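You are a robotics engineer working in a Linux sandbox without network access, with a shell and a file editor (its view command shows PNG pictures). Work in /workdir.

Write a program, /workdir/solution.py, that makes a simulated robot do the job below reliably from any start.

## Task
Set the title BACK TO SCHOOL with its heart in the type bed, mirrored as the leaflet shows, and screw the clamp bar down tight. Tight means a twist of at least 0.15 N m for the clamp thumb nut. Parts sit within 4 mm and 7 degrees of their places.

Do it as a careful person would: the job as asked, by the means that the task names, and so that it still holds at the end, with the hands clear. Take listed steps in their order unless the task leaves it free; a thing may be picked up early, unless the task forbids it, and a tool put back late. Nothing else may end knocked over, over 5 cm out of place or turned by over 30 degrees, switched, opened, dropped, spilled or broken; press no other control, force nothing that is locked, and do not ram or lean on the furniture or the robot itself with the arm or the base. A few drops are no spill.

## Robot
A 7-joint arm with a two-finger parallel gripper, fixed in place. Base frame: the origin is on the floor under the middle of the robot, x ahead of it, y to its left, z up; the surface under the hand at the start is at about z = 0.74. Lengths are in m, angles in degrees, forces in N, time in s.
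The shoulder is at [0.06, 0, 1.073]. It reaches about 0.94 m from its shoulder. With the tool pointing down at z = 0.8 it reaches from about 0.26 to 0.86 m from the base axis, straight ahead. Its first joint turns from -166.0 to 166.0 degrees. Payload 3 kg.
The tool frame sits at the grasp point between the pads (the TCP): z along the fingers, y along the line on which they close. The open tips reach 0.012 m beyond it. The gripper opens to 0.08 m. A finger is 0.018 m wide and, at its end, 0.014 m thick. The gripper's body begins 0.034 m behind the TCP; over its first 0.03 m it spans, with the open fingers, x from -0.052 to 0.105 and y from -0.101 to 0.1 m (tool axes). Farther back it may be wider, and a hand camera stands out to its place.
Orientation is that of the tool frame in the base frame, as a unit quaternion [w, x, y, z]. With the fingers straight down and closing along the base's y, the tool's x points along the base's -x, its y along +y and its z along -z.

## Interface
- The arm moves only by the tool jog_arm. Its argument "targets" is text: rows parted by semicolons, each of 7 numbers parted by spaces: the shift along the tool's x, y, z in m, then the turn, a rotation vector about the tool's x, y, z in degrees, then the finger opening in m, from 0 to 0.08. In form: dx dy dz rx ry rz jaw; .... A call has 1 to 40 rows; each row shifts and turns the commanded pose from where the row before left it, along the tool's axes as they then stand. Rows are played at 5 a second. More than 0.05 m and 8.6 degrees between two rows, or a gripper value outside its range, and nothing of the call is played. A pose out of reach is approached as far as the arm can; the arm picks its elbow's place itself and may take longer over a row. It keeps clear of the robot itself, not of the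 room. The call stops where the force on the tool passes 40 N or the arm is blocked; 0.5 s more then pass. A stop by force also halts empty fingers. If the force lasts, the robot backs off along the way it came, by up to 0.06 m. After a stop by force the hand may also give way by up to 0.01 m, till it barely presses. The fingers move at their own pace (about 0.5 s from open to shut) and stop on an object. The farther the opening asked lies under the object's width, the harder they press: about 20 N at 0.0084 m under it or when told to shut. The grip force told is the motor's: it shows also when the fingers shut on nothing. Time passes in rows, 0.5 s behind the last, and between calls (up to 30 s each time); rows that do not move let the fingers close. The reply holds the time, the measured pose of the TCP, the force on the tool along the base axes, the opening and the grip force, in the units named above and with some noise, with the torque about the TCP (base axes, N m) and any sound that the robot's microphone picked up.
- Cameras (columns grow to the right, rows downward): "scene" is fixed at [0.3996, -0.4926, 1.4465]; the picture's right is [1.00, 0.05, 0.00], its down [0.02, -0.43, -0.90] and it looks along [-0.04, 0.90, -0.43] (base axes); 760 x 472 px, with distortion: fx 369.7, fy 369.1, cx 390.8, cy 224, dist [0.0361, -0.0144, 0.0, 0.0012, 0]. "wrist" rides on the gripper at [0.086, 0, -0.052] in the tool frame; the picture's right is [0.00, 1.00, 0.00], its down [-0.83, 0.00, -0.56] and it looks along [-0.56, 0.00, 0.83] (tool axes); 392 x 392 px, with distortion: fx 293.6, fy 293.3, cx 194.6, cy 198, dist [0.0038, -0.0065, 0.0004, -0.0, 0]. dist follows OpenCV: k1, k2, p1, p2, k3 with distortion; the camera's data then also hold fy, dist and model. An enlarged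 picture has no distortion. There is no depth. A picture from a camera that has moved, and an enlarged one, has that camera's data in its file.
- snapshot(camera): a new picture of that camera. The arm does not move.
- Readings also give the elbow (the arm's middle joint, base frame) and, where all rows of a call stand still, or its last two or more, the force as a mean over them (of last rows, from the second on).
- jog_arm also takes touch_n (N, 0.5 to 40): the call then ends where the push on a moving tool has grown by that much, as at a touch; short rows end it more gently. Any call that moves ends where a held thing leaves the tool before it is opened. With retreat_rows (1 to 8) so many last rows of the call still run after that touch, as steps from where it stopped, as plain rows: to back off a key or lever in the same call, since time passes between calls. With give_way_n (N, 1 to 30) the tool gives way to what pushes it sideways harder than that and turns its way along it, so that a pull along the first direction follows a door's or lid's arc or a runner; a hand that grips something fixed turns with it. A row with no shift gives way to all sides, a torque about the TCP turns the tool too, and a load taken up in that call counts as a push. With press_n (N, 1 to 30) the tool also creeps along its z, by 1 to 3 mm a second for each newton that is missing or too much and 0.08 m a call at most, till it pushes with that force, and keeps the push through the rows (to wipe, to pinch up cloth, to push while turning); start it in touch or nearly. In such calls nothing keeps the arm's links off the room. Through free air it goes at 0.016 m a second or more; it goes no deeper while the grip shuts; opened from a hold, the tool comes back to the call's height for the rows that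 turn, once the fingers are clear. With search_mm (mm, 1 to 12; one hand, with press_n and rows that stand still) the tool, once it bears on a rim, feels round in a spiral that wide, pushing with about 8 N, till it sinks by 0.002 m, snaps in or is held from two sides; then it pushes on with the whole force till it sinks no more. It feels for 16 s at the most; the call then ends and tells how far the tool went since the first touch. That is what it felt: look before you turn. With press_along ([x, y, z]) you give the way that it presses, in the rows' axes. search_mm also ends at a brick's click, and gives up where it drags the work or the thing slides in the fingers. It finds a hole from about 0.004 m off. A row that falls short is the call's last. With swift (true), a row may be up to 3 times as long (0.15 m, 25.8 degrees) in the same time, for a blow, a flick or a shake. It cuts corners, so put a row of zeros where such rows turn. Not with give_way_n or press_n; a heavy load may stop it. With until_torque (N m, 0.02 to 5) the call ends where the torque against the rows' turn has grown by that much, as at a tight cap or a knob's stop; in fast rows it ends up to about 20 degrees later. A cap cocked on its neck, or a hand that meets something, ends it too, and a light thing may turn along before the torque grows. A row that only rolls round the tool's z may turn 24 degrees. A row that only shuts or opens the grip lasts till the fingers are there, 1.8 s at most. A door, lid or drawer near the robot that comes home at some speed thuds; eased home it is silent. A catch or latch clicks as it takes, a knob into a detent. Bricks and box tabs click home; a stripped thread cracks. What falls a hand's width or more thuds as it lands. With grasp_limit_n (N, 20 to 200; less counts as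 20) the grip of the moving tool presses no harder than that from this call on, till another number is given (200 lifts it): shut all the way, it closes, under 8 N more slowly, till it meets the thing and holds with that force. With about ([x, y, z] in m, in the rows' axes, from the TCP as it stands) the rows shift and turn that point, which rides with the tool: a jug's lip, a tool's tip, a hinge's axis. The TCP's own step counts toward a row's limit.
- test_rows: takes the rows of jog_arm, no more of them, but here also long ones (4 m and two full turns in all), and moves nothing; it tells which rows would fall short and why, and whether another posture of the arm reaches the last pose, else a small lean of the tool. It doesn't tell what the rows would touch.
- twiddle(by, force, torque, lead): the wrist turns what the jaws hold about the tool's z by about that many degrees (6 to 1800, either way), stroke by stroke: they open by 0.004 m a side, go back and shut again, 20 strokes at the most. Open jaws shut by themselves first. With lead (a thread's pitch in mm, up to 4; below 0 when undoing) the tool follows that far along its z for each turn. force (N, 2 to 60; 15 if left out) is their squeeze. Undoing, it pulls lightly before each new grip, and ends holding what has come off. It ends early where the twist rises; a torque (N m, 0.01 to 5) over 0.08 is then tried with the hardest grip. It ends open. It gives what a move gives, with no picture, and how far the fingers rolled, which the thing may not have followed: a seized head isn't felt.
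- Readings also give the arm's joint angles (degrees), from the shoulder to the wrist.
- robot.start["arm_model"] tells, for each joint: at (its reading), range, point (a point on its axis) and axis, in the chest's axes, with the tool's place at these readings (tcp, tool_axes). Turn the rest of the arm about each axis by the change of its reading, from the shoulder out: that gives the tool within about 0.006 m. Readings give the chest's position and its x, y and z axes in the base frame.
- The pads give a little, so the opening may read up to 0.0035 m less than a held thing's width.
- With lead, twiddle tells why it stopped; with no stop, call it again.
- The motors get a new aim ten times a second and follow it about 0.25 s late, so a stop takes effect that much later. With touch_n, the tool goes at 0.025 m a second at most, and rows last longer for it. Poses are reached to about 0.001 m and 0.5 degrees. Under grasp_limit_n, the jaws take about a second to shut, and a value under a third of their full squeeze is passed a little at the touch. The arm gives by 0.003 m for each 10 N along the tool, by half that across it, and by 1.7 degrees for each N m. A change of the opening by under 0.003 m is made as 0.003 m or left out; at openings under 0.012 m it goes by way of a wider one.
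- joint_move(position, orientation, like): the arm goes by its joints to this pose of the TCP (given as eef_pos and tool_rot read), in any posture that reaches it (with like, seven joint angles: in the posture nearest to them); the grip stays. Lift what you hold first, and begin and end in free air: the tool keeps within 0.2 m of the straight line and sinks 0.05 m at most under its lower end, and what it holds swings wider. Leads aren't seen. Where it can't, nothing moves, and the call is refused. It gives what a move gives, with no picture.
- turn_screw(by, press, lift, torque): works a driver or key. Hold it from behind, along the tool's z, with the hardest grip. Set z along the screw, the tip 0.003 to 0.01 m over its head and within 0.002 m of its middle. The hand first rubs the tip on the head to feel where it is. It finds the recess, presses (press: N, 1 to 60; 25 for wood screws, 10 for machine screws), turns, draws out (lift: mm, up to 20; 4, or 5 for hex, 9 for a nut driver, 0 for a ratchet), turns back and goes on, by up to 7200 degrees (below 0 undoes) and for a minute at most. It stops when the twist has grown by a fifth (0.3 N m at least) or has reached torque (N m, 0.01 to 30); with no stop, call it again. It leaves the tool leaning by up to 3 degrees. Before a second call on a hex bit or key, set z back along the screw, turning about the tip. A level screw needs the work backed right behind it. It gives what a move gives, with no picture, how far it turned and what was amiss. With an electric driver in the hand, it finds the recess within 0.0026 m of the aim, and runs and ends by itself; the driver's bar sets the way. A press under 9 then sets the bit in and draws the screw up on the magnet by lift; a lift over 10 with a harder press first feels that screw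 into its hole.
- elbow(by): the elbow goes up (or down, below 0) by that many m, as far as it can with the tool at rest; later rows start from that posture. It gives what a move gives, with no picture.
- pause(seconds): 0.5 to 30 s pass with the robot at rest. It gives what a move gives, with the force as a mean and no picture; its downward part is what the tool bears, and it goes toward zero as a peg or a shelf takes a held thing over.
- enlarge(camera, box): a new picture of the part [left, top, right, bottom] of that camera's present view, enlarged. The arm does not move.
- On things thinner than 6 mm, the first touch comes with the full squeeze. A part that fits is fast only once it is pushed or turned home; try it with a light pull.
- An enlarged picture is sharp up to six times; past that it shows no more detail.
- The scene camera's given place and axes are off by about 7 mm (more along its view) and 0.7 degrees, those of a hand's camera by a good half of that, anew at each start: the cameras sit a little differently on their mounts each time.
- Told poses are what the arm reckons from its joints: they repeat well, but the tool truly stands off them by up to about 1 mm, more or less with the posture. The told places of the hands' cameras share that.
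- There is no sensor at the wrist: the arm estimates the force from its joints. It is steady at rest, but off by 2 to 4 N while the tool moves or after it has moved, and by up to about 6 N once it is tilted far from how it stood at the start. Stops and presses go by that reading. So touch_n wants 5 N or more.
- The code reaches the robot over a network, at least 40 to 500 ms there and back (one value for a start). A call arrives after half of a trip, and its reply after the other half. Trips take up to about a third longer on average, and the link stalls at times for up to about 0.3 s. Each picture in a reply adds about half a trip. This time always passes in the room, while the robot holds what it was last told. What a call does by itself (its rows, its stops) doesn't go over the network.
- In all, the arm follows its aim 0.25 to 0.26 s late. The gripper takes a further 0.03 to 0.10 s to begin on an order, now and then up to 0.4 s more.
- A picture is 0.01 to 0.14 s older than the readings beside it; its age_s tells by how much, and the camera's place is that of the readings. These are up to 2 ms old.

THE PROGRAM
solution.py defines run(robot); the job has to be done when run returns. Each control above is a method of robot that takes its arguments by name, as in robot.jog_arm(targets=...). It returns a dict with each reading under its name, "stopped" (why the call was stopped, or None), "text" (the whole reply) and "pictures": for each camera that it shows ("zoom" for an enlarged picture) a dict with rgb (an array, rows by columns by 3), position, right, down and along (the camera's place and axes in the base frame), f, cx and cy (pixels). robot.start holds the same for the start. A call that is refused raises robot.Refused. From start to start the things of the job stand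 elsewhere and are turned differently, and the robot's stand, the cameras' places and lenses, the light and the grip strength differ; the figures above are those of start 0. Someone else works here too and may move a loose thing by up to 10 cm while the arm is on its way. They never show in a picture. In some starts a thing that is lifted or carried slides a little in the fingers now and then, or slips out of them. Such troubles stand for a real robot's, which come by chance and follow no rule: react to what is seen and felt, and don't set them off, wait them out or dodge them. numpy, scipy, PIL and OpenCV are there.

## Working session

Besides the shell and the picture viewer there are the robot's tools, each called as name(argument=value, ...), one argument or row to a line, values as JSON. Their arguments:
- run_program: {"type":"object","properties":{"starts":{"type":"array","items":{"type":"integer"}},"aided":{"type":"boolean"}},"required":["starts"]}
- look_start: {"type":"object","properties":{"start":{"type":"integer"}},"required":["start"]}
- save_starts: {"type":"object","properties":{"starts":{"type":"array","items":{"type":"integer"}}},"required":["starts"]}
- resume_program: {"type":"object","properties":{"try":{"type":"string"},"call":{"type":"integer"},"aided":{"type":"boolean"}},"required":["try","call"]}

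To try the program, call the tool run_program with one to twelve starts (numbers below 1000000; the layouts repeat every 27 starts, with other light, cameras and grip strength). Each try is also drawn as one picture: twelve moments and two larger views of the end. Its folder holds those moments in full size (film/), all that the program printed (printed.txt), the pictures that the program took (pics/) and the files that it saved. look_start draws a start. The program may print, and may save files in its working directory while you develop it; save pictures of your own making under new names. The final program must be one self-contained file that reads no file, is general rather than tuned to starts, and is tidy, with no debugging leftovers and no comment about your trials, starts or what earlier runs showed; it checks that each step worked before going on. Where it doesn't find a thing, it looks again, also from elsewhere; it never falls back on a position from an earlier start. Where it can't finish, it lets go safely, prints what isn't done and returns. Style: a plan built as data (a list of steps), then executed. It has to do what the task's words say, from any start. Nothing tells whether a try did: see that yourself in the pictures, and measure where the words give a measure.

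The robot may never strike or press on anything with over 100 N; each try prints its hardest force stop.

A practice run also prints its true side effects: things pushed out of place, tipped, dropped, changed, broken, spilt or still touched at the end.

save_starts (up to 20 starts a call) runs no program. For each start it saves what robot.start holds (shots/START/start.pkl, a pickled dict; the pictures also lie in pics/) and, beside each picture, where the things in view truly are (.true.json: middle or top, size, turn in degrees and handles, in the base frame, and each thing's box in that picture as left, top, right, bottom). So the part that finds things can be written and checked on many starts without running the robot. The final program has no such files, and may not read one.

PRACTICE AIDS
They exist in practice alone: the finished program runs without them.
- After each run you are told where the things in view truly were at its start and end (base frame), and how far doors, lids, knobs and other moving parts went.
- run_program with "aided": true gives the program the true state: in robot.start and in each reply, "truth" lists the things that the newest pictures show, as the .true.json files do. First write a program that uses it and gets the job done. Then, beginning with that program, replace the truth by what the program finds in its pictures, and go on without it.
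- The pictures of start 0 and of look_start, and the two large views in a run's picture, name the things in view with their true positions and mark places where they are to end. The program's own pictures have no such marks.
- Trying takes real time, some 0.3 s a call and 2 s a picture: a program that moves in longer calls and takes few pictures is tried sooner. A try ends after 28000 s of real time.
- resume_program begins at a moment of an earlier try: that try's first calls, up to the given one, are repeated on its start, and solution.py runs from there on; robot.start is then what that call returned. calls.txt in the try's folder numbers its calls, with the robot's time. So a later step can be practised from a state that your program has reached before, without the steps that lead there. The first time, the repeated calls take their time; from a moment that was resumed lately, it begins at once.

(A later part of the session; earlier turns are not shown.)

```bash
cd /workdir && cat src/50_arm* src/55_bench*
```

```text
# --------------------------------------------------------------------------------------
# The arm and its camera
# --------------------------------------------------------------------------------------


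class Setback(Exception):
    """A step did not work out; it may be tried again."""


def pointing_down(yaw, pitch=0.0):
    """A tool rotation whose camera looks toward the heading yaw; pitch raises the camera's side."""
    return turn(Z, yaw) @ np.diag([-1.0, 1.0, -1.0]) @ turn(Y, pitch)


def lean_and_yaw(pose):
    lean = swing(-Z, pose[:3, 2])
    return Rotation.from_matrix(lean).as_rotvec(), heading(-lean.T @ pose[:3, 0])


def bearing(point):
    return heading(point - SHOULDER)


def wrist_roll(pose):
    """About how far the last joint stands from the middle of its range at this pose."""
    return wrap(bearing(pose[:3, 3]) - lean_and_yaw(pose)[1] - ROLL_MIDDLE)


def stretch(pose):
    """The least distance from the shoulder to the wrist at this pose."""
    way = pose[:3, 3] - WRIST_BEHIND * pose[:3, 2] - SHOULDER
    along = way @ pose[:3, 2]
    return np.hypot(along, norm(way - along * pose[:3, 2]) - WRIST_ASIDE)


def viewpoint(target, distance, yaw, slant):
    """The tool pose from which the camera looks at a point, slant degrees off the vertical."""
    rotation = pointing_down(yaw, CAMERA_SLANT - slant)
    return pose_of(target - rotation @ apply(CAMERA_MOUNT, distance * Z), rotation)


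def between(a, b, share):
    twist = to_twist(inv(a) @ b)
    return a @ from_twist(share * twist)


class Arm:
    """Moves the tool to poses in the base frame and takes pictures with the hand camera."""

    def __init__(self, robot):
        self.robot = robot
        self.reading = robot.start
        self.jaw = min(JAW_OPEN, self.opening)
        self.correction = np.eye(4)  # the camera's true pose in its told one
        self.cast = 0.0  # how much warmer than usual its pictures are
        self.lens = robot.snapshot(camera="wrist")["pictures"]["wrist"]
        self.bias = View(self.lens).tool[:3, 3] - self.reading["eef_pos"]
        self.aim = self.pose

    @property
    def pose(self):
        w, x, y, z = self.reading["tool_rot"]
        return pose_of(self.reading["eef_pos"] + self.bias, Rotation.from_quat([x, y, z, w]).as_matrix())

    @property
    def opening(self):
        return self.reading["opening"]

    def _text(self, stations):
        rows, last = [], self.aim
        for pose, jaw in stations:
            twist = to_twist(inv(last) @ pose)
            rows.append(" ".join(f"{value:.6f}" for value in (*twist[:3], *np.degrees(twist[3:]), jaw)))
            last = pose
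        return "; ".join(rows)

    def play(self, stations, free=True, **options):
        """Plays (pose, opening) rows; returns why they were stopped, or None."""
        for first in range(0, len(stations), 40):
            part = stations[first:first + 40]
            self.reading = self.robot.jog_arm(targets=self._text(part), **options)
            self.aim, self.jaw = part[-1]
            if self.reading["stopped"] or "press_n" in options:
                self.aim = self.pose
                return self.reading["stopped"]
        if free:
            self.aim = between(self.aim, self.pose, 0.35)
        return None

    def move(self, *goals, jaw=None, step=0.04, rest=1, **options):
        """Goes through the goals in straight lines."""
        jaw = self.jaw if jaw is None else float(np.clip(jaw, 0, JAW_OPEN))
        poses = [self.aim]
        for goal in goals:
            last = poses[-1]
            twist = to_twist(inv(last) @ goal)
            count = int(max(norm(twist[:3]) / step, np.degrees(norm(twist[3:])) / 8.4)) + 1
            poses += [between(last, goal, (k + 1) / count) for k in range(count)]
        return self.play([(pose, jaw) for pose in poses[1:] + [poses[-1]] * rest], **options)

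    def set_jaw(self, opening, **options):
        self.move(jaw=opening, rest=3, free=False, **options)

    def strokes(self, middle, count, opening):
        """Turns what stands between the fingers clockwise, stroke by stroke, about a tool pose."""
        def roll(jaw, *angles):
            return [(middle @ pose_of(rotation=turn(Z, angle)), jaw) for angle in angles]

        end, part = STROKE / 2, STROKE / 6
        stroke = roll(0, -end, -part, part, end, end) + roll(opening, end, part, -part, -end, -end)
        return self.move(stroke[0][0], jaw=opening, free=False) or self.play(stroke * count, free=False)

    def twist(self, torque):
        """Turns what stands between the fingers on a little; tells whether it resisted with this torque."""
        self.reading = self.robot.twiddle(by=40, force=60, torque=torque, lead=THREAD_PITCH)
        self.aim, self.jaw = self.pose, self.opening
        return "torque" in (self.reading["stopped"] or "")

    def route(self, goal, height, start=None):
        """Waypoints up to a height, across, and down to the goal, keeping the last joint in range."""
        if start is None:
            start = self.aim
            joint = self.reading["joint angles"][6] - ROLL_MIDDLE
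            roll_from = joint + wrap(wrist_roll(start) - joint)
        else:
            roll_from = wrist_roll(start)
        roll_to = wrist_roll(goal)
        a, b = (np.r_[pose[:2, 3], max(pose[2, 3], height)] for pose in (start, goal))
        lean_from, lean_to = lean_and_yaw(start)[0], lean_and_yaw(goal)[0]
        count = int(max(norm(b - a) / 0.075, abs(roll_to - roll_from - wrap(bearing(b) - bearing(a))) / 23)) + 1
        waypoints = []
        for share in np.linspace(0, 1, count + 1):
            point = a + share * (b - a)
            outward = (point - SHOULDER) * [1, 1, 0]
            if 0 < share < 1:
                point = point + unit(outward) * max(0.0, NEAREST - norm(outward))
            lean = Rotation.from_rotvec(lean_from + share * (lean_to - lean_from)).as_matrix()
            yaw = bearing(point) - ROLL_MIDDLE - (roll_from + share * (roll_to - roll_from))
            waypoints.append(pose_of(point, lean @ pointing_down(yaw)))
        return waypoints + [goal]

    def reaches(self, waypoints):
        reply = self.robot.test_rows(targets=self._text([(pose, self.jaw) for pose in waypoints]))
        return "would fall short" not in reply

    def settle(self, goal, miss, tries=14):
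        """Steps aside and back until the tool happens to stop where miss(pose) is at most 1."""
        for attempt in range(tries):
            note("settle", attempt, md(inv(goal) @ self.pose), miss(self.pose))  # DEV
            if miss(self.pose) <= 1 + 0.06 * attempt:
                return True
            aside = turn(Z, 137 * attempt) @ [1.3 * MM, 0, 1.5 * MM]
            self.move(shifted(goal, aside), shifted(goal, aside), goal, rest=3)
        return miss(self.pose) <= 2

    def look(self, points=None, margin=0.0):
        """A picture by the hand camera, enlarged to what holds these points with a margin around them."""
        lens = self.lens
        size = np.array(lens["rgb"].shape[1::-1])
        low, high = np.zeros(2), size
        if points is not None:
            local = apply(inv(self.pose @ CAMERA_MOUNT @ self.correction), np.atleast_2d(points))
            depth = np.maximum(local[:, 2:], 0.02)
            pixels = local[:, :2] / depth * lens["f"] + [lens["cx"], lens["cy"]]
            low = np.clip((pixels - margin * lens["f"] / depth).min(0), 0, size)
            high = np.clip((pixels + margin * lens["f"] / depth).max(0), 0, size)
            half = np.clip((high - low).max(), size.min() / 6, size.min()) / 2
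            middle = np.clip((low + high) / 2, half, size - half)
            low, high = middle - half, middle + half
        reply = self.robot.enlarge(camera="wrist", box=[int(round(v)) for v in (*low, *high)])
        view = View(reply["pictures"]["zoom"], self.correction, self.cast)
        view.screens = [(view.tool, *box) for box in finger_boxes(self.opening)]
        self.bias = view.tool[:3, 3] - self.reading["eef_pos"]
        return view


# --------------------------------------------------------------------------------------
# What stands where on the bench, and where the hand has room
# --------------------------------------------------------------------------------------


@dataclass
class Grasp:
    tool: np.ndarray
    part: np.ndarray
    pinch: Pinch
    opening: float
    ready: bool  # whether the part can be put in its place from this grasp


def within_reach(tool):
    return (stretch(tool) < LONGEST_STRETCH and abs(wrist_roll(tool)) < 155
            and norm((tool[:3, 3] - SHOULDER)[:2]) > NEAREST - 0.05)


def set_down_lean(up):
    """How to lean the tool so that a held part's up (in the tool's axes) stands as upright as it can."""
    pitch = np.clip(np.degrees(np.arctan2(up[0], -up[2])), *PITCH_RANGE)
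    roll = np.clip(np.degrees(np.arcsin(np.clip(up[1], -1, 1))), -8, 8)
    return turn(X, -roll) @ turn(Y, pitch)


def leaning_grips(thing):
    """Tool rotations in which the pads can take a thing as it lies, each with a cost."""
    for twin, pinch, (roll, skew) in itertools.product(thing.shape.twins, thing.shape.pinches, thing.shape.misfits):
        part = thing.pose @ twin
        for closing in np.outer((1, -1), part[:3, :3] @ pinch.axis):
            level = pointing_down(heading(closing) - 90 + skew) @ turn(X, roll - np.degrees(np.arcsin(closing[2] * 0.999)))
            if abs(level[2, 1]) > 0.4:
                continue
            for pitch in range(PITCH_RANGE[0], PITCH_RANGE[1] + 1, 5):
                rotation = level @ turn(Y, pitch)
                up = part[:3, 2] @ rotation
                left = angle_between(set_down_lean(up) @ up, -Z)
                cost = abs(pitch) / 40 + abs(roll) / 6 + abs(skew) / 8 + abs(pinch.centre[0]) / 0.02
                yield cost + max(0, left - 10) / 5, part, pinch, rotation


def deepest_grip(part, pinch, rotation, floor):
    """The tool pose of this rotation whose pads cover most of both faces, or None if they cover too little."""
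    centre = apply(part, pinch.centre)
    x, z = MM * np.arange(-14, 14.1, 1.0), MM * np.arange(-22, 4.1, 0.5)

    def covered(points, margin):
        local = (apply(part, points) - centre) @ rotation
        across = np.abs(local[:, 0] - x[:, None]) < (9 + margin) * MM
        along = np.abs(local[:, 2] - z[:, None] - 2.5 * MM) < (8.5 + margin) * MM
        return across.astype(float) @ along.T

    area = np.minimum(*(covered(face, -0.5) for face in pinch.faces)) * (covered(pinch.keep_off, 2.5) == 0)
    tips = np.vstack([box_corners(*box) for box in finger_boxes(pinch.width + 0.008)])
    heights = centre[2] + x[:, None] * rotation[2, 0] + z * rotation[2, 2] + (tips @ rotation[2]).min() - floor
    score = np.minimum(area, 190) * (heights > 0) + 8 * np.minimum(heights / MM, 3) - 0.5 * np.abs(x / MM)[:, None]
    i, k = np.unravel_index(score.argmax(), score.shape)
    if area[i, k] < 30 or heights[i, k] <= 0:
        return None
    return pose_of(centre + rotation @ [x[i], 0, z[k]], rotation)


class Bench:
    def __init__(self, mat):
        self.mat = mat
        self.things = []

    def loose(self, shape):
        return [thing for thing in self.things if thing.shape is shape and not thing.placed]

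    @property
    def bed(self):
        return next(iter(self.loose(BED)), None)

    def move_bed(self, pose):
        change = pose @ inv(self.bed.pose)
        for thing in self.things:
            if thing.placed or thing.shape is BED:
                thing.pose = change @ thing.pose
        self.things = [thing for thing in self.things
                       if thing.placed or not any(other.placed for other in self.standing_with(thing))]

    def standing_with(self, thing):
        """The other small things that are thought to stand in the same spot."""
        return [other for other in self.things if other is not thing and norm(other.middle - thing.middle) < 0.013
                and not {thing.shape, other.shape} & {BED, BAR}]

    def forget(self, *gone):
        self.things = [thing for thing in self.things if thing not in gone]

    def fixtures(self):
        return [(self.mat @ pose_of(origin, turn(X, lean)), np.array(low), np.array(high))
                for origin, lean, low, high in KEEP_OUT.values()]

    def mat_rim(self):
        return [(self.mat, ends[0] - 4 * MM, ends[1] + 4 * MM) for ends, _, _ in box_edges(*MAT.boxes[0])]

    def boxes(self, but=(), margin=0.0):
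        return [box for thing in self.things if thing not in but for box in thing.shape.at(thing.pose, margin)]

    def floor(self, point):
        """The point of the table, the mat or the bed that lies under a point."""
        height = TABLE
        for pose, low, high in MAT.at(self.mat) + (self.bed.boxes[:1] if self.bed else []):
            x, y, _ = apply(inv(pose), point)
            if low[0] < x < high[0] and low[1] < y < high[1]:
                height = apply(pose, [x, y, high[2]])[2]
        return np.array([point[0], point[1], height])

    def ground(self, thing, eye, within=0.0):
        """Slides a thing along the line of sight on to the floor, if it seems to be under it or this near over it."""
        thing.pose = levelled(thing.pose, 1.2 if thing.shape is BAR else 7)
        over = thing.corners[:, 2].min() - min(self.floor(corner)[2] for corner in thing.corners)
        if over < within:
            ray = thing.middle - eye
            thing.pose = shifted(thing.pose, -ray * over / ray[2])
        return thing

    def in_work_area(self, point):
        return box_distance(apply(inv(self.mat), point)[:2], *WORK_AREA) == 0

    def room(self, tool, opening, but=()):
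        """By how much the fingers and the hand clear everything, beyond the hand's safety margin."""
        sunk = shifted(self.mat, -1.5 * MM * Z)
        ground = MAT.at(sunk) + [(sunk, np.array([-1, -1, -0.1]), np.array([1, 1, 0]))]
        fingers, hand = [(tool, *box) for box in finger_boxes(opening)], HAND.at(tool, 3.5 * MM)
        gaps = box_gaps(fingers + hand, ground + self.fixtures() + self.boxes(but))
        gaps[:, :len(ground)] *= 100
        return gaps.min()

    def grasps(self, thing, ready_grips, tool_now):
        """Ways to take a thing, best first: those that let it go straight to its place, then leaning ones."""
        def effort(rotation):
            return abs(wrist_roll(pose_of(thing.middle, rotation)) - wrist_roll(tool_now)) / 300

        def with_room(tool, part, pinch, ready):
            if tool is not None and within_reach(tool):
                width = 2 * np.abs(apply(inv(tool) @ part, pinch.faces)[..., 1]).max()
                for gap in (6 * MM, 3.5 * MM, 1.8 * MM):
                    opening = width + 2 * gap
                    own = box_gaps([(tool, *box) for box in finger_boxes(opening)] + HAND.at(tool), thing.shape.at(part))
                    if own.min() > 0.5 * MM and self.room(tool, opening, [thing]) > gap / 3:
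                        return [Grasp(tool, part, pinch, opening, ready)]
            return []

        straight = [(cost + effort((thing.pose @ twin @ grip)[:3, :3]), thing.pose @ twin, grip)
                    for twin in thing.shape.twins for cost, grip in ready_grips]
        for _, part, grip in sorted(straight, key=lambda option: option[0]):
            yield from with_room(part @ grip, part, thing.shape.pinches[0], True)
        leaning = [(cost + effort(rotation), part, pinch, rotation) for cost, part, pinch, rotation in leaning_grips(thing)
                   if stretch(pose_of(apply(part, pinch.centre), rotation)) < LONGEST_STRETCH + 0.012]
        for _, part, pinch, rotation in sorted(leaning, key=lambda option: option[0]):
            yield from with_room(deepest_grip(part, pinch, rotation, thing.corners[:, 2].min()), part, pinch, False)

    def rakes(self, thing, opening):
        """Tool poses with the fingertips behind a thing, each with the one in which they have drawn it nearer."""
        outward = bearing(thing.middle)
        outward += np.clip(wrap(heading(thing.pose[:3, 1]) - outward, 90), -15, 15)
        way, others = turn(Z, outward) @ X, self.boxes([thing])
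        pull = 0.0
        while pull < 0.07 and box_gaps(thing.shape.at(shifted(thing.pose, -pull * way)), others).min() > 5 * MM:
            pull += 5 * MM
        for pitch, beyond in itertools.product(range(20, PITCH_RANGE[1] + 1, 5), np.arange(0, 0.04, 0.002)):
            ground = self.floor(thing.middle) + beyond * way + 3 * MM * Z
            tool = Fingers(opening).resting(pointing_down(outward + 180, pitch), ground)
            if pull and within_reach(tool) and self.room(tool, opening) > 4 * MM:
                yield tool, shifted(tool, -(pull + 8 * MM) * way)

    def resting_places(self, thing, grip, opening, tool_now):
        """Tool poses that stand a held thing on a free, level spot within easy reach, nearest first."""
        lean, yaw = set_down_lean(grip[2, :3]), lean_and_yaw(tool_now)[1]
        others = self.fixtures() + self.boxes([thing])
        spots = [self.floor(apply(self.mat, [x, y, 0]))
                 for x in np.arange(-0.36, 0.37, 0.02) for y in np.arange(-0.33, 0.1, 0.02)]
        spots = [spot for spot in spots if 0.45 < norm((spot - SHOULDER)[:2]) < 0.75]
        options = sorted(itertools.product(spots, (0, -30, 30, -60, 60, -90, 90)),
                         key=lambda option: norm((option[0] - tool_now[:3, 3])[:2]) + abs(option[1]) / 700)
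        for margin, (spot, swivel) in itertools.product((0.035, 0.02), options):
            part = thing.shape.resting(pointing_down(yaw + swivel) @ lean @ grip[:3, :3].T, spot)
            if box_gaps(thing.shape.at(part), others).min() < margin:
                continue
            corners = apply(part, thing.shape.corners)
            level = all(abs(self.floor(corner + 0.02 * unit(corner - spot))[2] - spot[2]) < 3 * MM for corner in corners)
            if level and within_reach(part @ grip) and self.room(part @ grip, opening, [thing]) > 0:
                yield part @ grip
```

```bash
cd /workdir && cat src/60_looking*
```

```text
# --------------------------------------------------------------------------------------
# Looking for things
# --------------------------------------------------------------------------------------


class Looker:
    """Takes the hand camera around the bench and keeps track of what it finds."""

    def __init__(self, robot):
        self.robot, self.arm = robot, Arm(robot)
        self.bench = None
        self.held, self.grip = None, None  # what the fingers hold, and the tool's pose in its frame
        self.surveys = 0

    def way_to(self, goal, *beyond):
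        """The lowest route to a pose that is clear and within reach, with the poses beyond it; or None."""
        others = self.bench.fixtures() + self.bench.boxes([self.held])

        def clear(tool):
            load = self.held.shape.at(tool @ inv(self.grip)) if self.held else []
            fingers = [(tool, *box) for box in finger_boxes(self.arm.opening)]
            return box_gaps(fingers + HAND.at(tool) + load, others).min() > 0.012

        for height in TABLE + np.array([0.08, 0.13, 0.2, 0.3]):
            route = self.arm.route(goal, height)
            if all(clear(between(a, b, share)) for a, b in zip(route, route[1:-1]) for share in (0.25, 0.5, 0.75, 1)):
                return route if self.arm.reaches(route + list(beyond)) else None
        return None

    def go(self, *goals, **options):
        stopped = self.arm.move(*goals, **{"step": 0.025 if self.held else 0.04, "rest": 2, **options})
        if stopped:
            raise Setback(f"the arm was stopped ({stopped})")

    def travel(self, *choices):
        """Goes to the first of these poses that there is a way to."""
        for goal in filter(within_reach, choices):
            route = self.way_to(goal)
            if route:
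                return self.go(*route)
        raise Setback("the hand finds no clear way")

    def face(self, target, distance, yaw, slant):
        self.travel(*(viewpoint(target, distance, yaw + swivel, slant + more)
                      for swivel in (0, wrap(bearing(target) - yaw)) for more in (0, 8, 16, 24)))

    def calibrate(self):
        """Finds how the hand camera sits on its mount from where it sees the fingertips."""
        self.arm.set_jaw(0.05)
        opening = self.arm.opening
        views = [self.arm.look(apply(self.arm.pose, [0, side * (opening / 2 + 0.008), -0.002]), 0.023)
                 for side in (-1, 1)]
        for view in views:
            view.pose, view.screens = CAMERA_MOUNT, []
        guesses = [pose_of(np.multiply(shift, MM)) for shift in itertools.product(range(-9, 10, 4), repeat=3)]
        pose, support = best_fit(views, Fingers(opening), guesses, (4, 4, 4, 0.4, 0.4, 0.4), (2, 1.2, 0.7, 0.4, 0.2, 0.1))
        note("calib", md(pose), support)  # DEV
        if support < 0.65:
            self.go(shifted(self.arm.aim, [0.03, 0, 0.03]))
            raise Setback("the fingertips do not stand out in the hand camera's picture")
        self.arm.correction = inv(pose @ CAMERA_MOUNT) @ CAMERA_MOUNT

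    def locate_mat(self):
        height, width = self.robot.start["pictures"]["scene"]["rgb"].shape[:2]
        mat = find_mat(View(self.robot.enlarge(camera="scene", box=[0, 0, width, height])["pictures"]["zoom"]))
        if mat is None:
            self.go(shifted(self.arm.aim, 0.08 * Z))
            raise Setback("the cutting mat is not in sight")
        self.bench = Bench(mat)
        views = []
        for x in sorted((-0.22, 0.22), key=lambda x: norm(apply(mat, x * X) - self.arm.pose[:3, 3])):
            self.face(apply(mat, [x, -0.08, 0]), 0.42, heading(mat[:3, 1]), 12)
            views.append(self.arm.look())
        mat, support = fit_edges(views, MAT, mat, (20, 20, 0.01, 0.001, 0.001, 3), (20, 12, 6, 3, 1.5))
        note("mat", md(inv(self.bench.mat) @ mat), support)  # DEV
        if support < 0.5:
            raise Setback("the hand camera does not find the mat's edges")
        self.bench.mat = mat
        self.arm.cast += np.median(np.concatenate([view.warmth[view.teal] for view in views])) + 0.04

    def survey(self):
        """Looks over the whole work area, each time from somewhat different places."""
        bench = self.bench
        bench.things = [thing for thing in bench.things if thing.placed or thing in (self.held, bench.bed)]
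        aside = 0.04 * np.sin(2.0 * self.surveys)
        self.surveys += 1
        side = np.sign(apply(inv(bench.mat), self.arm.pose[:3, 3])[0])
        views = []
        for x, y in ((1, -0.27), (0, -0.27), (-1, -0.27), (-1, 0.02), (0, 0.02), (1, 0.02)):
            target = apply(bench.mat, [0.3 * side * x + aside, y + aside / 2, 0])
            self.face(target, 0.38, heading(bench.mat[:3, 1]) + 500 * aside, 10 + 10 * (y > 0))
            views.append(self.glance())
        for shape in (BED, BAR):
            self.find_steel(shape, views)

    def find_steel(self, shape, views):
        """Looks for the bed or the bar anywhere in these views."""
        bench = self.bench
        known = [thing for thing in bench.things if thing.shape is shape]
        if any(thing.placed or thing is self.held for thing in known):
            return
        skip = bench.fixtures() + (BED.at(bench.bed.pose, 3 * MM) if shape is BAR and bench.bed else [])
        guesses = [guess @ way for guess in steel_places(views, shape, bench.mat, skip) for way in BAR.twins]
        if shape is BED and any(thing.placed for thing in bench.things):
            guesses = [guess for guess in guesses + [bench.bed.pose] if guess[:3, 0] @ bench.bed.pose[:3, 0] > 0]
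        fits = [fit_steel(views, shape, guess, (4, 2.5, 1.5, 1, 1), (-4, 0, 4)) for guess in guesses]
        best = max(fits, key=lambda fit: fit.match, default=None)
        note("steel", shape.name, [round(f.match, 2) for f in fits], best)  # DEV
        if best and best.match > 0.45:
            if shape is BED and known:
                bench.move_bed(best.pose)
            else:
                bench.forget(*known)
                bench.things.append(bench.ground(best, best.middle + Z) if shape is BAR else best)

    def look(self, points=None, margin=0.0):
        view = self.arm.look(points, margin)
        return view.behind(self.held.shape.at(view.tool @ inv(self.grip), 2 * MM)) if self.held else view

    def glance(self):
        """Takes in the whole view: forgets small things that have gone and names new ones."""
        bench, view = self.bench, self.look()
        warm = view.red | view.wood | view.brass
        for thing in list(bench.things):
            if thing.placed or thing is self.held or thing.shape in (BED, BAR, REST):
                continue
            plain = view.shows(thing.corners).all() and view.behind(bench.boxes([thing])).shows(thing.middle)[0]
            if plain and warm[view.outline(thing.boxes)].mean() < 0.25:
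                note("gone", thing)  # DEV
                bench.forget(thing)
        for mask, least in ((view.red, 12), (view.brass, 80), (view.wood & ~view.outline(bench.mat_rim()), 60)):
            for blob in blobs(mask & ~view.outline(view.screens), 4):
                fresh = ~view.outline(bench.boxes([self.held, bench.bed, *bench.loose(REST)], 4 * MM))
                seed = view.onto_plane(blob.mean(0), (TABLE + 0.018) * Z)
                area = len(blob) / (view.scale(seed) * MM) ** 2
                around = seed + box_corners([-0.02, -0.02, -0.008], [0.02, 0.02, 0.008])
                if (area > least and fresh[blob[:, 1], blob[:, 0]].mean() > 0.5 and bench.in_work_area(seed)
                        and view.shows(around).all() and view.behind(bench.fixtures()).shows(seed)[0]
                        and view.scale(seed) > 500 and unit(view.eye - seed)[2] > 0.5):
                    near = np.argwhere(warm & fresh)[:, ::-1]
                    near = near[norm(near - blob.mean(0), axis=1) < 0.022 * view.scale(seed)]
                    small = mask is not view.red and mask is not view.brass and area < 300
                    ground = bench.floor(view.onto_plane(near.mean(0), bench.floor(seed) + (10 - 6 * small) * MM * Z))
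                    self.add(Thing(REST, pose_of(ground, bench.mat[:3, :3])) if small else self.identify(ground))
        return view

    def close_up(self, point, thing=None):
        """An enlarged picture of what stands at a point, with the blocks and nuts around it screened off."""
        around = [other for other in self.bench.things if isinstance(other.shape, (Block, Nut))
                  and other not in (thing, self.held) and norm(other.middle - point) > 0.013]
        return self.look(point, 0.032).behind([box for other in around for box in other.boxes])

    def identify(self, ground):
        view = self.close_up(ground + 0.012 * Z)
        over = view.outline(LUMP.at(pose_of(ground))) & ~view.outline(view.screens)
        if view.brass[over].sum() > 80 * (view.scale(ground) * MM) ** 2 > 2 * view.red[over].sum():
            thing = recognise_nut(view, ground)
        else:
            thing = recognise_block(view, ground, BLOCKS.values())
        note("identify", thing)  # DEV
        if thing.match > FAIR_MATCH and norm(thing.middle - ground) < 0.04:
            return self.bench.ground(thing, view.eye)
        return Thing(LUMP, pose_of(ground), 0.0, legible=False)

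    def add(self, new):
        """Enters a thing in place of what was thought to stand there."""
        same = [thing for thing in self.bench.standing_with(new) if thing is not self.held]
        if not any(thing.placed for thing in same) and not (same and new.shape is REST):
            self.bench.forget(*same)
            self.bench.things.append(new)

    def examine(self, thing):
        """Measures a thing from close by; tells whether it is still there."""
        wide = self.glance()
        if thing not in self.bench.things:
            return False
        if thing.shape is BAR:
            seen = max((fit_steel([wide], BAR, shifted(thing.pose, rise * MM * Z), (3, 2, 1, 0.5, 0.3), (-4, 0, 4))
                        for rise in (-6, 0, 6)), key=lambda fit: fit.match)
        else:
            view, ground = self.close_up(thing.middle, thing), self.bench.floor(thing.middle)
            if thing.shape is NUT:
                seen = max(fit_nut(view, thing.pose), recognise_nut(view, ground), key=lambda fit: fit.match)
            else:
                seen = polish(view, fit_block(view, thing.shape, thing.pose))
                if seen.match < GOOD_MATCH or not thing.legible:
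                    seen = max(seen, recognise_block(view, ground, BLOCKS.values()), key=lambda fit: fit.match)
                seen = reread(view, seen)
        note("examine", seen, md(inv(thing.pose) @ seen.pose))  # DEV
        if seen.match < FAIR_MATCH:
            self.bench.forget(thing)
            return False
        thing.shape, thing.pose, thing.legible = seen.shape, levelled(seen.pose, 1.2), seen.legible
        if thing.shape in (BAR, NUT):
            self.bench.ground(thing, wide.eye, 3 * MM)
        if thing.shape is not BAR:
            self.find_rests(view, thing)
        return True

    def find_rests(self, view, thing):
        """Enters the wooden rests that stand so near a thing that only a close-up tells them from it."""
        bench = self.bench
        known = view.outline(bench.boxes([thing], 4 * MM) + view.screens + bench.mat_rim()).astype(np.uint8)
        cv2.fillConvexPoly(known, cv2.convexHull(view.project(thing.corners).astype(np.int32)), 1)
        pixel = view.scale(thing.middle) * MM
        warm = ((view.wood | view.red) & (view.redness > 0.05) & (known == 0)).astype(np.uint8)
        for blob in blobs(cv2.morphologyEx(warm, cv2.MORPH_OPEN, np.ones((int(2.5 * pixel) | 1,) * 2)), 25 * pixel**2):
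            ground = bench.floor(view.onto_plane(blob.mean(0), bench.floor(thing.middle) + 6 * MM * Z))
            if ground[2] > TABLE and len(blob) < 300 * pixel**2 and not view.red[blob[:, 1], blob[:, 0]].any():
                note("rest beside", thing, ground * 1000)  # DEV
                bench.things.append(Thing(REST, pose_of(ground, bench.mat[:3, :3])))

    def find(self, shape):
        """The nearest loose thing that is, or may be, of this shape; looks further afield until there is one."""
        def candidates():
            sure = [thing for thing in self.bench.loose(shape) if thing.legible]
            unread = [thing for thing in self.bench.things if isinstance(thing.shape, Block) and not thing.legible]
            return sure or (self.bench.loose(shape) or unread) * isinstance(shape, Block)

        for search in (self.look_around, self.visit_lumps, self.survey, self.visit_lumps):
            if not candidates():
                search()
        if not candidates():
            raise Setback(f"the {shape.name} is nowhere to be seen")
        return min(candidates(), key=lambda thing: norm(thing.middle - self.bench.bed.middle))

    def look_around(self):
        """Looks down, from higher up, on the place under the hand."""
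        below = self.bench.floor(self.arm.pose[:3, 3])
        self.face(below, 0.33, bearing(below), 12)
        self.find_steel(BAR, [self.glance()])

    def visit_lumps(self):
        for lump in self.bench.loose(LUMP):
            self.face(lump.middle, 0.2, bearing(lump.middle) + 50, 25)
            self.bench.forget(lump)
            self.glance()
```

```bash
cd /workdir && cat src/70_handling*
```

```text
# --------------------------------------------------------------------------------------
# Picking things up and bringing them to the bed
# --------------------------------------------------------------------------------------


def backed_off(tool, distance):
    return tool @ pose_of(-distance * Z)


class Handler(Looker):
    """Takes hold of parts in a way that lets them go to their place."""

    def plan_grasp(self, thing, ready_grips):
        grasps = itertools.islice(self.bench.grasps(thing, ready_grips, self.arm.pose), 12)
        if np.any(thing.snag):
            grasps = sorted(grasps, key=lambda grasp: abs(grasp.tool[:3, 1] @ thing.snag) > 0.6)
        for grasp in grasps:
            route = self.way_to(backed_off(grasp.tool, 0.06), grasp.tool)
            if route:
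                note("grasp", grasp.ready, md(inv(grasp.part) @ grasp.tool)[:3], grasp.tool[2, :3], grasp.opening, stretch(grasp.tool))  # DEV
                return grasp, route
        return None, None

    def fetch(self, shape, ready_grips):
        """Takes a part of this shape in one of these grips, standing it somewhere handier first if need be."""
        for _ in range(8):
            thing = self.find(shape)
            rough, route = self.plan_grasp(thing, ready_grips * thing.legible)
            if rough:
                self.go(*route, jaw=JAW_LOOKING)
            else:
                self.face(thing.middle, 0.24, bearing(thing.middle), 25)
            if not self.examine(thing) or (thing.legible and thing.shape is not shape):
                continue
            grasp, route = self.plan_grasp(thing, ready_grips * thing.legible)
            if not grasp:
                self.rake(thing)
                continue
            if not rough or norm(to_twist(inv(rough.tool) @ grasp.tool)[3:]) > np.radians(12):
                self.go(*route)
            self.pick(thing, grasp)
            if grasp.ready:
                return
            self.set_down()
        raise Setback(f"the {shape.name} could not be brought into the hand")

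    def rake(self, thing):
        """Reaches over a thing that cannot be taken where it lies, and draws it toward the robot."""
        for tool, end in itertools.islice(self.bench.rakes(thing, JAW_RAKING), 6):
            route = self.way_to(backed_off(tool, 0.05), tool, end)
            if route:
                note("rake", md(tool)[:3], tool[2, :3], md(inv(tool) @ end), stretch(tool))  # DEV
                self.go(*route)
                self.reach_in(tool, JAW_RAKING)
                self.arm.move(end, step=4 * MM, touch_n=14)
                drawn = (self.arm.pose - tool)[:3, 3] * [1, 1, 0]
                thing.pose = shifted(thing.pose, unit(drawn) * max(0.0, norm(drawn) - 9 * MM))
                self.go(between(self.arm.aim, tool, 0.15))
                return self.open_and_leave(0)
        raise Setback(f"there is no room or reach to take the {thing.shape.name}")

    def reach_in(self, tool, opening):
        """Slides the open fingers down around something, stopping at a touch."""
        self.go(backed_off(tool, 0.03), jaw=opening)
        self.arm.move(tool, step=4 * MM, touch_n=8)
        if to_twist(inv(self.arm.pose) @ tool)[2] > 2 * MM:
            self.go(backed_off(tool, 0.06))
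            raise Setback("the fingers met something on their way in")

    def open_and_leave(self, gap):
        """Opens the fingers by so much on each side and draws them back."""
        self.arm.set_jaw(self.arm.opening + 2 * gap)
        self.go(backed_off(self.arm.aim, 0.02), step=5 * MM, rest=0)
        self.go(backed_off(self.arm.aim, 0.035))

    def pick(self, thing, grasp):
        thing.snag = grasp.tool[:3, 1]
        self.reach_in(grasp.tool, grasp.opening)
        self.arm.set_jaw(0)
        note("shut", self.arm.opening, grasp.pinch.width, self.arm.reading["grip_force"], md(inv(grasp.tool) @ self.arm.pose))  # DEV
        excess = (self.arm.opening - grasp.pinch.width) / MM
        if excess < (-4.5 if thing.legible else -10) or (grasp.ready and excess > 2):
            self.arm.set_jaw(grasp.opening)
            self.go(backed_off(grasp.tool, 0.06))
            raise Setback(f"the fingers did not shut on the {thing.shape.name}")
        thing.snag = Thing.snag
        part = inv(self.arm.pose) @ grasp.part
        centre, axis = apply(part, grasp.pinch.centre), part[:3, :3] @ grasp.pinch.axis
        if self.arm.opening < grasp.pinch.width + 0.5 * MM:
            part = pose_of(centre * [1, 0, 1], swing(axis, np.sign(axis[1]) * Y)) @ shifted(part, -centre)
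        self.held, self.grip = thing, inv(part)
        self.go(shifted(backed_off(self.arm.aim, 0.01), 0.025 * Z), step=0.01)

    def release(self, gap):
        thing, self.held = self.held, None
        thing.pose = self.arm.pose @ inv(self.grip)
        self.open_and_leave(gap)
        return thing

    def set_down(self):
        """Stands the held thing on a free spot."""
        places = self.bench.resting_places(self.held, self.grip, self.arm.opening + 0.012, self.arm.pose)
        for tool in itertools.islice(places, 12):
            route = self.way_to(shifted(tool, 0.015 * Z), tool)
            if route:
                note("set down", md(tool)[:3], tool[2, :3])  # DEV
                self.go(*route)
                self.arm.move(shifted(tool, -4 * MM * Z), step=1.5 * MM, touch_n=6)
                note("down", md(inv(tool) @ self.arm.pose), self.arm.reading["stopped"], self.arm.reading["ft_force"])  # DEV
                thing = self.release(6 * MM)
                if thing.pose[2, 2] > 0.7:
                    upright = swing(thing.pose[:3, 2], Z) @ thing.pose[:3, :3]
                    thing.pose = thing.shape.resting(upright, self.bench.floor(thing.middle))
                return
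        raise Setback(f"there is no free spot for the {self.held.shape.name}")

    def recover(self):
        """Empties the hand after a setback and lifts it clear."""
        if self.bench is None:
            return
        if self.arm.pose[2, 3] < TABLE + 0.075:
            self.arm.move(backed_off(self.arm.aim, 0.035), step=6 * MM)
        if self.held and self.arm.opening < 6 * MM:
            self.bench.forget(self.held)
            self.held = None
            self.arm.set_jaw(JAW_LOOKING)
            self.look_around()
        elif self.held:
            self.set_down()

    def stand_clear(self):
        """Leaves the hand empty, open and well above the work."""
        if self.held:
            self.arm.move(shifted(self.arm.aim, (TABLE - self.arm.aim[2, 3]) * Z), step=3 * MM, touch_n=7)
            self.release(4 * MM)
        self.go(shifted(self.arm.aim, max(0.0, TABLE + 0.18 - self.arm.aim[2, 3]) * Z))
        self.arm.set_jaw(JAW_OPEN)

    def ready_grips(self, place, offset, choices):
        """Of the grips (cost, yaw) at this offset, those in which the hand reaches a place in the bed."""
        grips = [(cost, pose_of(np.multiply(offset, MM), pointing_down(yaw))) for cost, yaw in choices]
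        return [(cost, grip) for cost, grip in grips if abs(wrist_roll(self.bench.bed.pose @ place @ grip)) < 145]

    def handiest(self, place, grip):
        """A place in the bed or its half turn, whichever leaves the wrist more room."""
        return min(place, place @ HALF_TURN, key=lambda pose: abs(wrist_roll(self.bench.bed.pose @ pose @ grip)))

    def measure_bed(self):
        """Fits the bed anew from where the hand is; tells whether it still stood where it was thought to."""
        bench, bed = self.bench, self.bench.bed
        view = self.look().behind(bench.boxes([bed, self.held], 1.5 * MM))
        pose, support = fit_edges([view], BED, bed.pose, (3, 3, 2, 0.05, 0.05, 1), (1.5, 0.9, 0.5, 0.3, 0.2))
        note("bed", md(inv(bed.pose) @ pose), support)  # DEV
        if support > 0.55:
            bench.move_bed(pose)
            return True
        self.study_bed()
        return False

    def study_bed(self):
        """Finds the bed again from higher up, and measures how it lies from its long side."""
        bench = self.bench
        if bench.bed is None:
            self.survey()
        if bench.bed is None:
            raise Setback("the type bed is nowhere to be seen")
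        for distance in (0.38, 0.24):
            outward = bearing(bench.bed.middle) + 20
            self.face(bench.bed.middle, distance, outward + wrap(heading(bench.bed.pose[:3, 1]) - outward, 180), 25)
            view = self.glance()
            if distance > 0.3:
                self.find_steel(BED, [view])
        view = view.behind(bench.boxes([bench.bed, self.held], 1.5 * MM))
        ways = (np.eye(4), HALF_TURN)[:1 if any(thing.placed for thing in bench.things) else 2]
        seen = fit_steel([view], BED, bench.bed.pose, (2, 1.2, 0.7, 0.4, 0.3, 0.3), (-2, 0, 2), ways)
        note("study", seen, md(inv(bench.bed.pose) @ seen.pose))  # DEV
        if seen.match < 0.55:
            self.survey()
            raise Setback("the type bed is not where it was")
        bench.move_bed(levelled(seen.pose, 1.2))

    def measure_grip(self):
        """Sees how the held part really sits between the fingers."""
        shape = self.held.shape
        part = self.arm.pose @ inv(self.grip)
        view = self.arm.look(None if shape is BAR else apply(part, shape.middle), 0.026)
        guesses = [view.tool @ pose_of([x, 0, z], turn(Y, pitch)) @ inv(self.grip)
                   for x, z, pitch in ((0, 0, 0), (0, 4 * MM, 0), (3 * MM, 0, 0), (-3 * MM, 0, 0), (0, 0, 8), (0, 0, -8))]
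        pose, support = best_fit([view], shape, guesses, (4, 1, 4, 1, 6, 1), (1.5, 0.9, 0.5, 0.3, 0.2, 0.12))
        slip = to_twist(self.grip @ inv(view.tool) @ pose)
        if shape is BAR and abs(slip[2]) < 6 * MM and abs(slip[4]) < np.radians(3):  # less is not told by its width
            pose, _ = fit_edges([view], BAR, guesses[0], (4, 1, 0.01, 0.01, 0.001, 1), (1.5, 0.9, 0.5, 0.3))
        note("in hand", md(self.grip @ inv(view.tool) @ pose), support, self.arm.opening)  # DEV
        if support < 0.55:
            raise Setback(f"the {shape.name} has shifted in the fingers")
        self.grip = inv(pose) @ view.tool

    def tool_for(self, place, rise=0.0):
        """The tool pose that puts the held part so many mm over a place in the bed."""
        return self.bench.bed.pose @ shifted(place, rise * MM * Z) @ self.grip

    def held_in_bed(self, tool=None):
        return inv(self.bench.bed.pose) @ (self.arm.pose if tool is None else tool) @ inv(self.grip)

    def bring(self, place, rise):
        """Carries the held part to over its place, and measures both from there."""
        for _ in range(3):
            self.travel(self.tool_for(place, rise))
            if self.measure_bed():
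                return self.measure_grip()
        raise Setback("the bed cannot be made out from above it")

    def line_up(self, place, rise, points, tolerance):
        """Stops so many mm over a place, these points of the part (mm) being within a tolerance (x, y) of theirs."""
        def miss(tool):
            off = apply(inv(place) @ self.held_in_bed(tool), np.multiply(points, MM)) / MM - points
            return np.abs(off[:, :2] / tolerance).max()

        self.go(self.tool_for(place, rise), step=5 * MM, touch_n=8)
        if not self.arm.settle(self.tool_for(place, rise), miss):
            raise Setback("the arm does not come to rest in line")

    def lower(self, place, rise):
        """Lowers the held part to so many mm over its place, or to a touch; returns how high it then is."""
        self.arm.move(self.tool_for(place, rise), step=1.2 * MM, touch_n=6, free=False)
        note("lower", rise, md(inv(place) @ self.held_in_bed()), self.arm.reading["ft_force"])  # DEV
        if self.arm.opening < 6 * MM:
            raise Setback(f"the {self.held.shape.name} has slipped out")
        return (inv(place) @ self.held_in_bed())[2, 3] / MM
```

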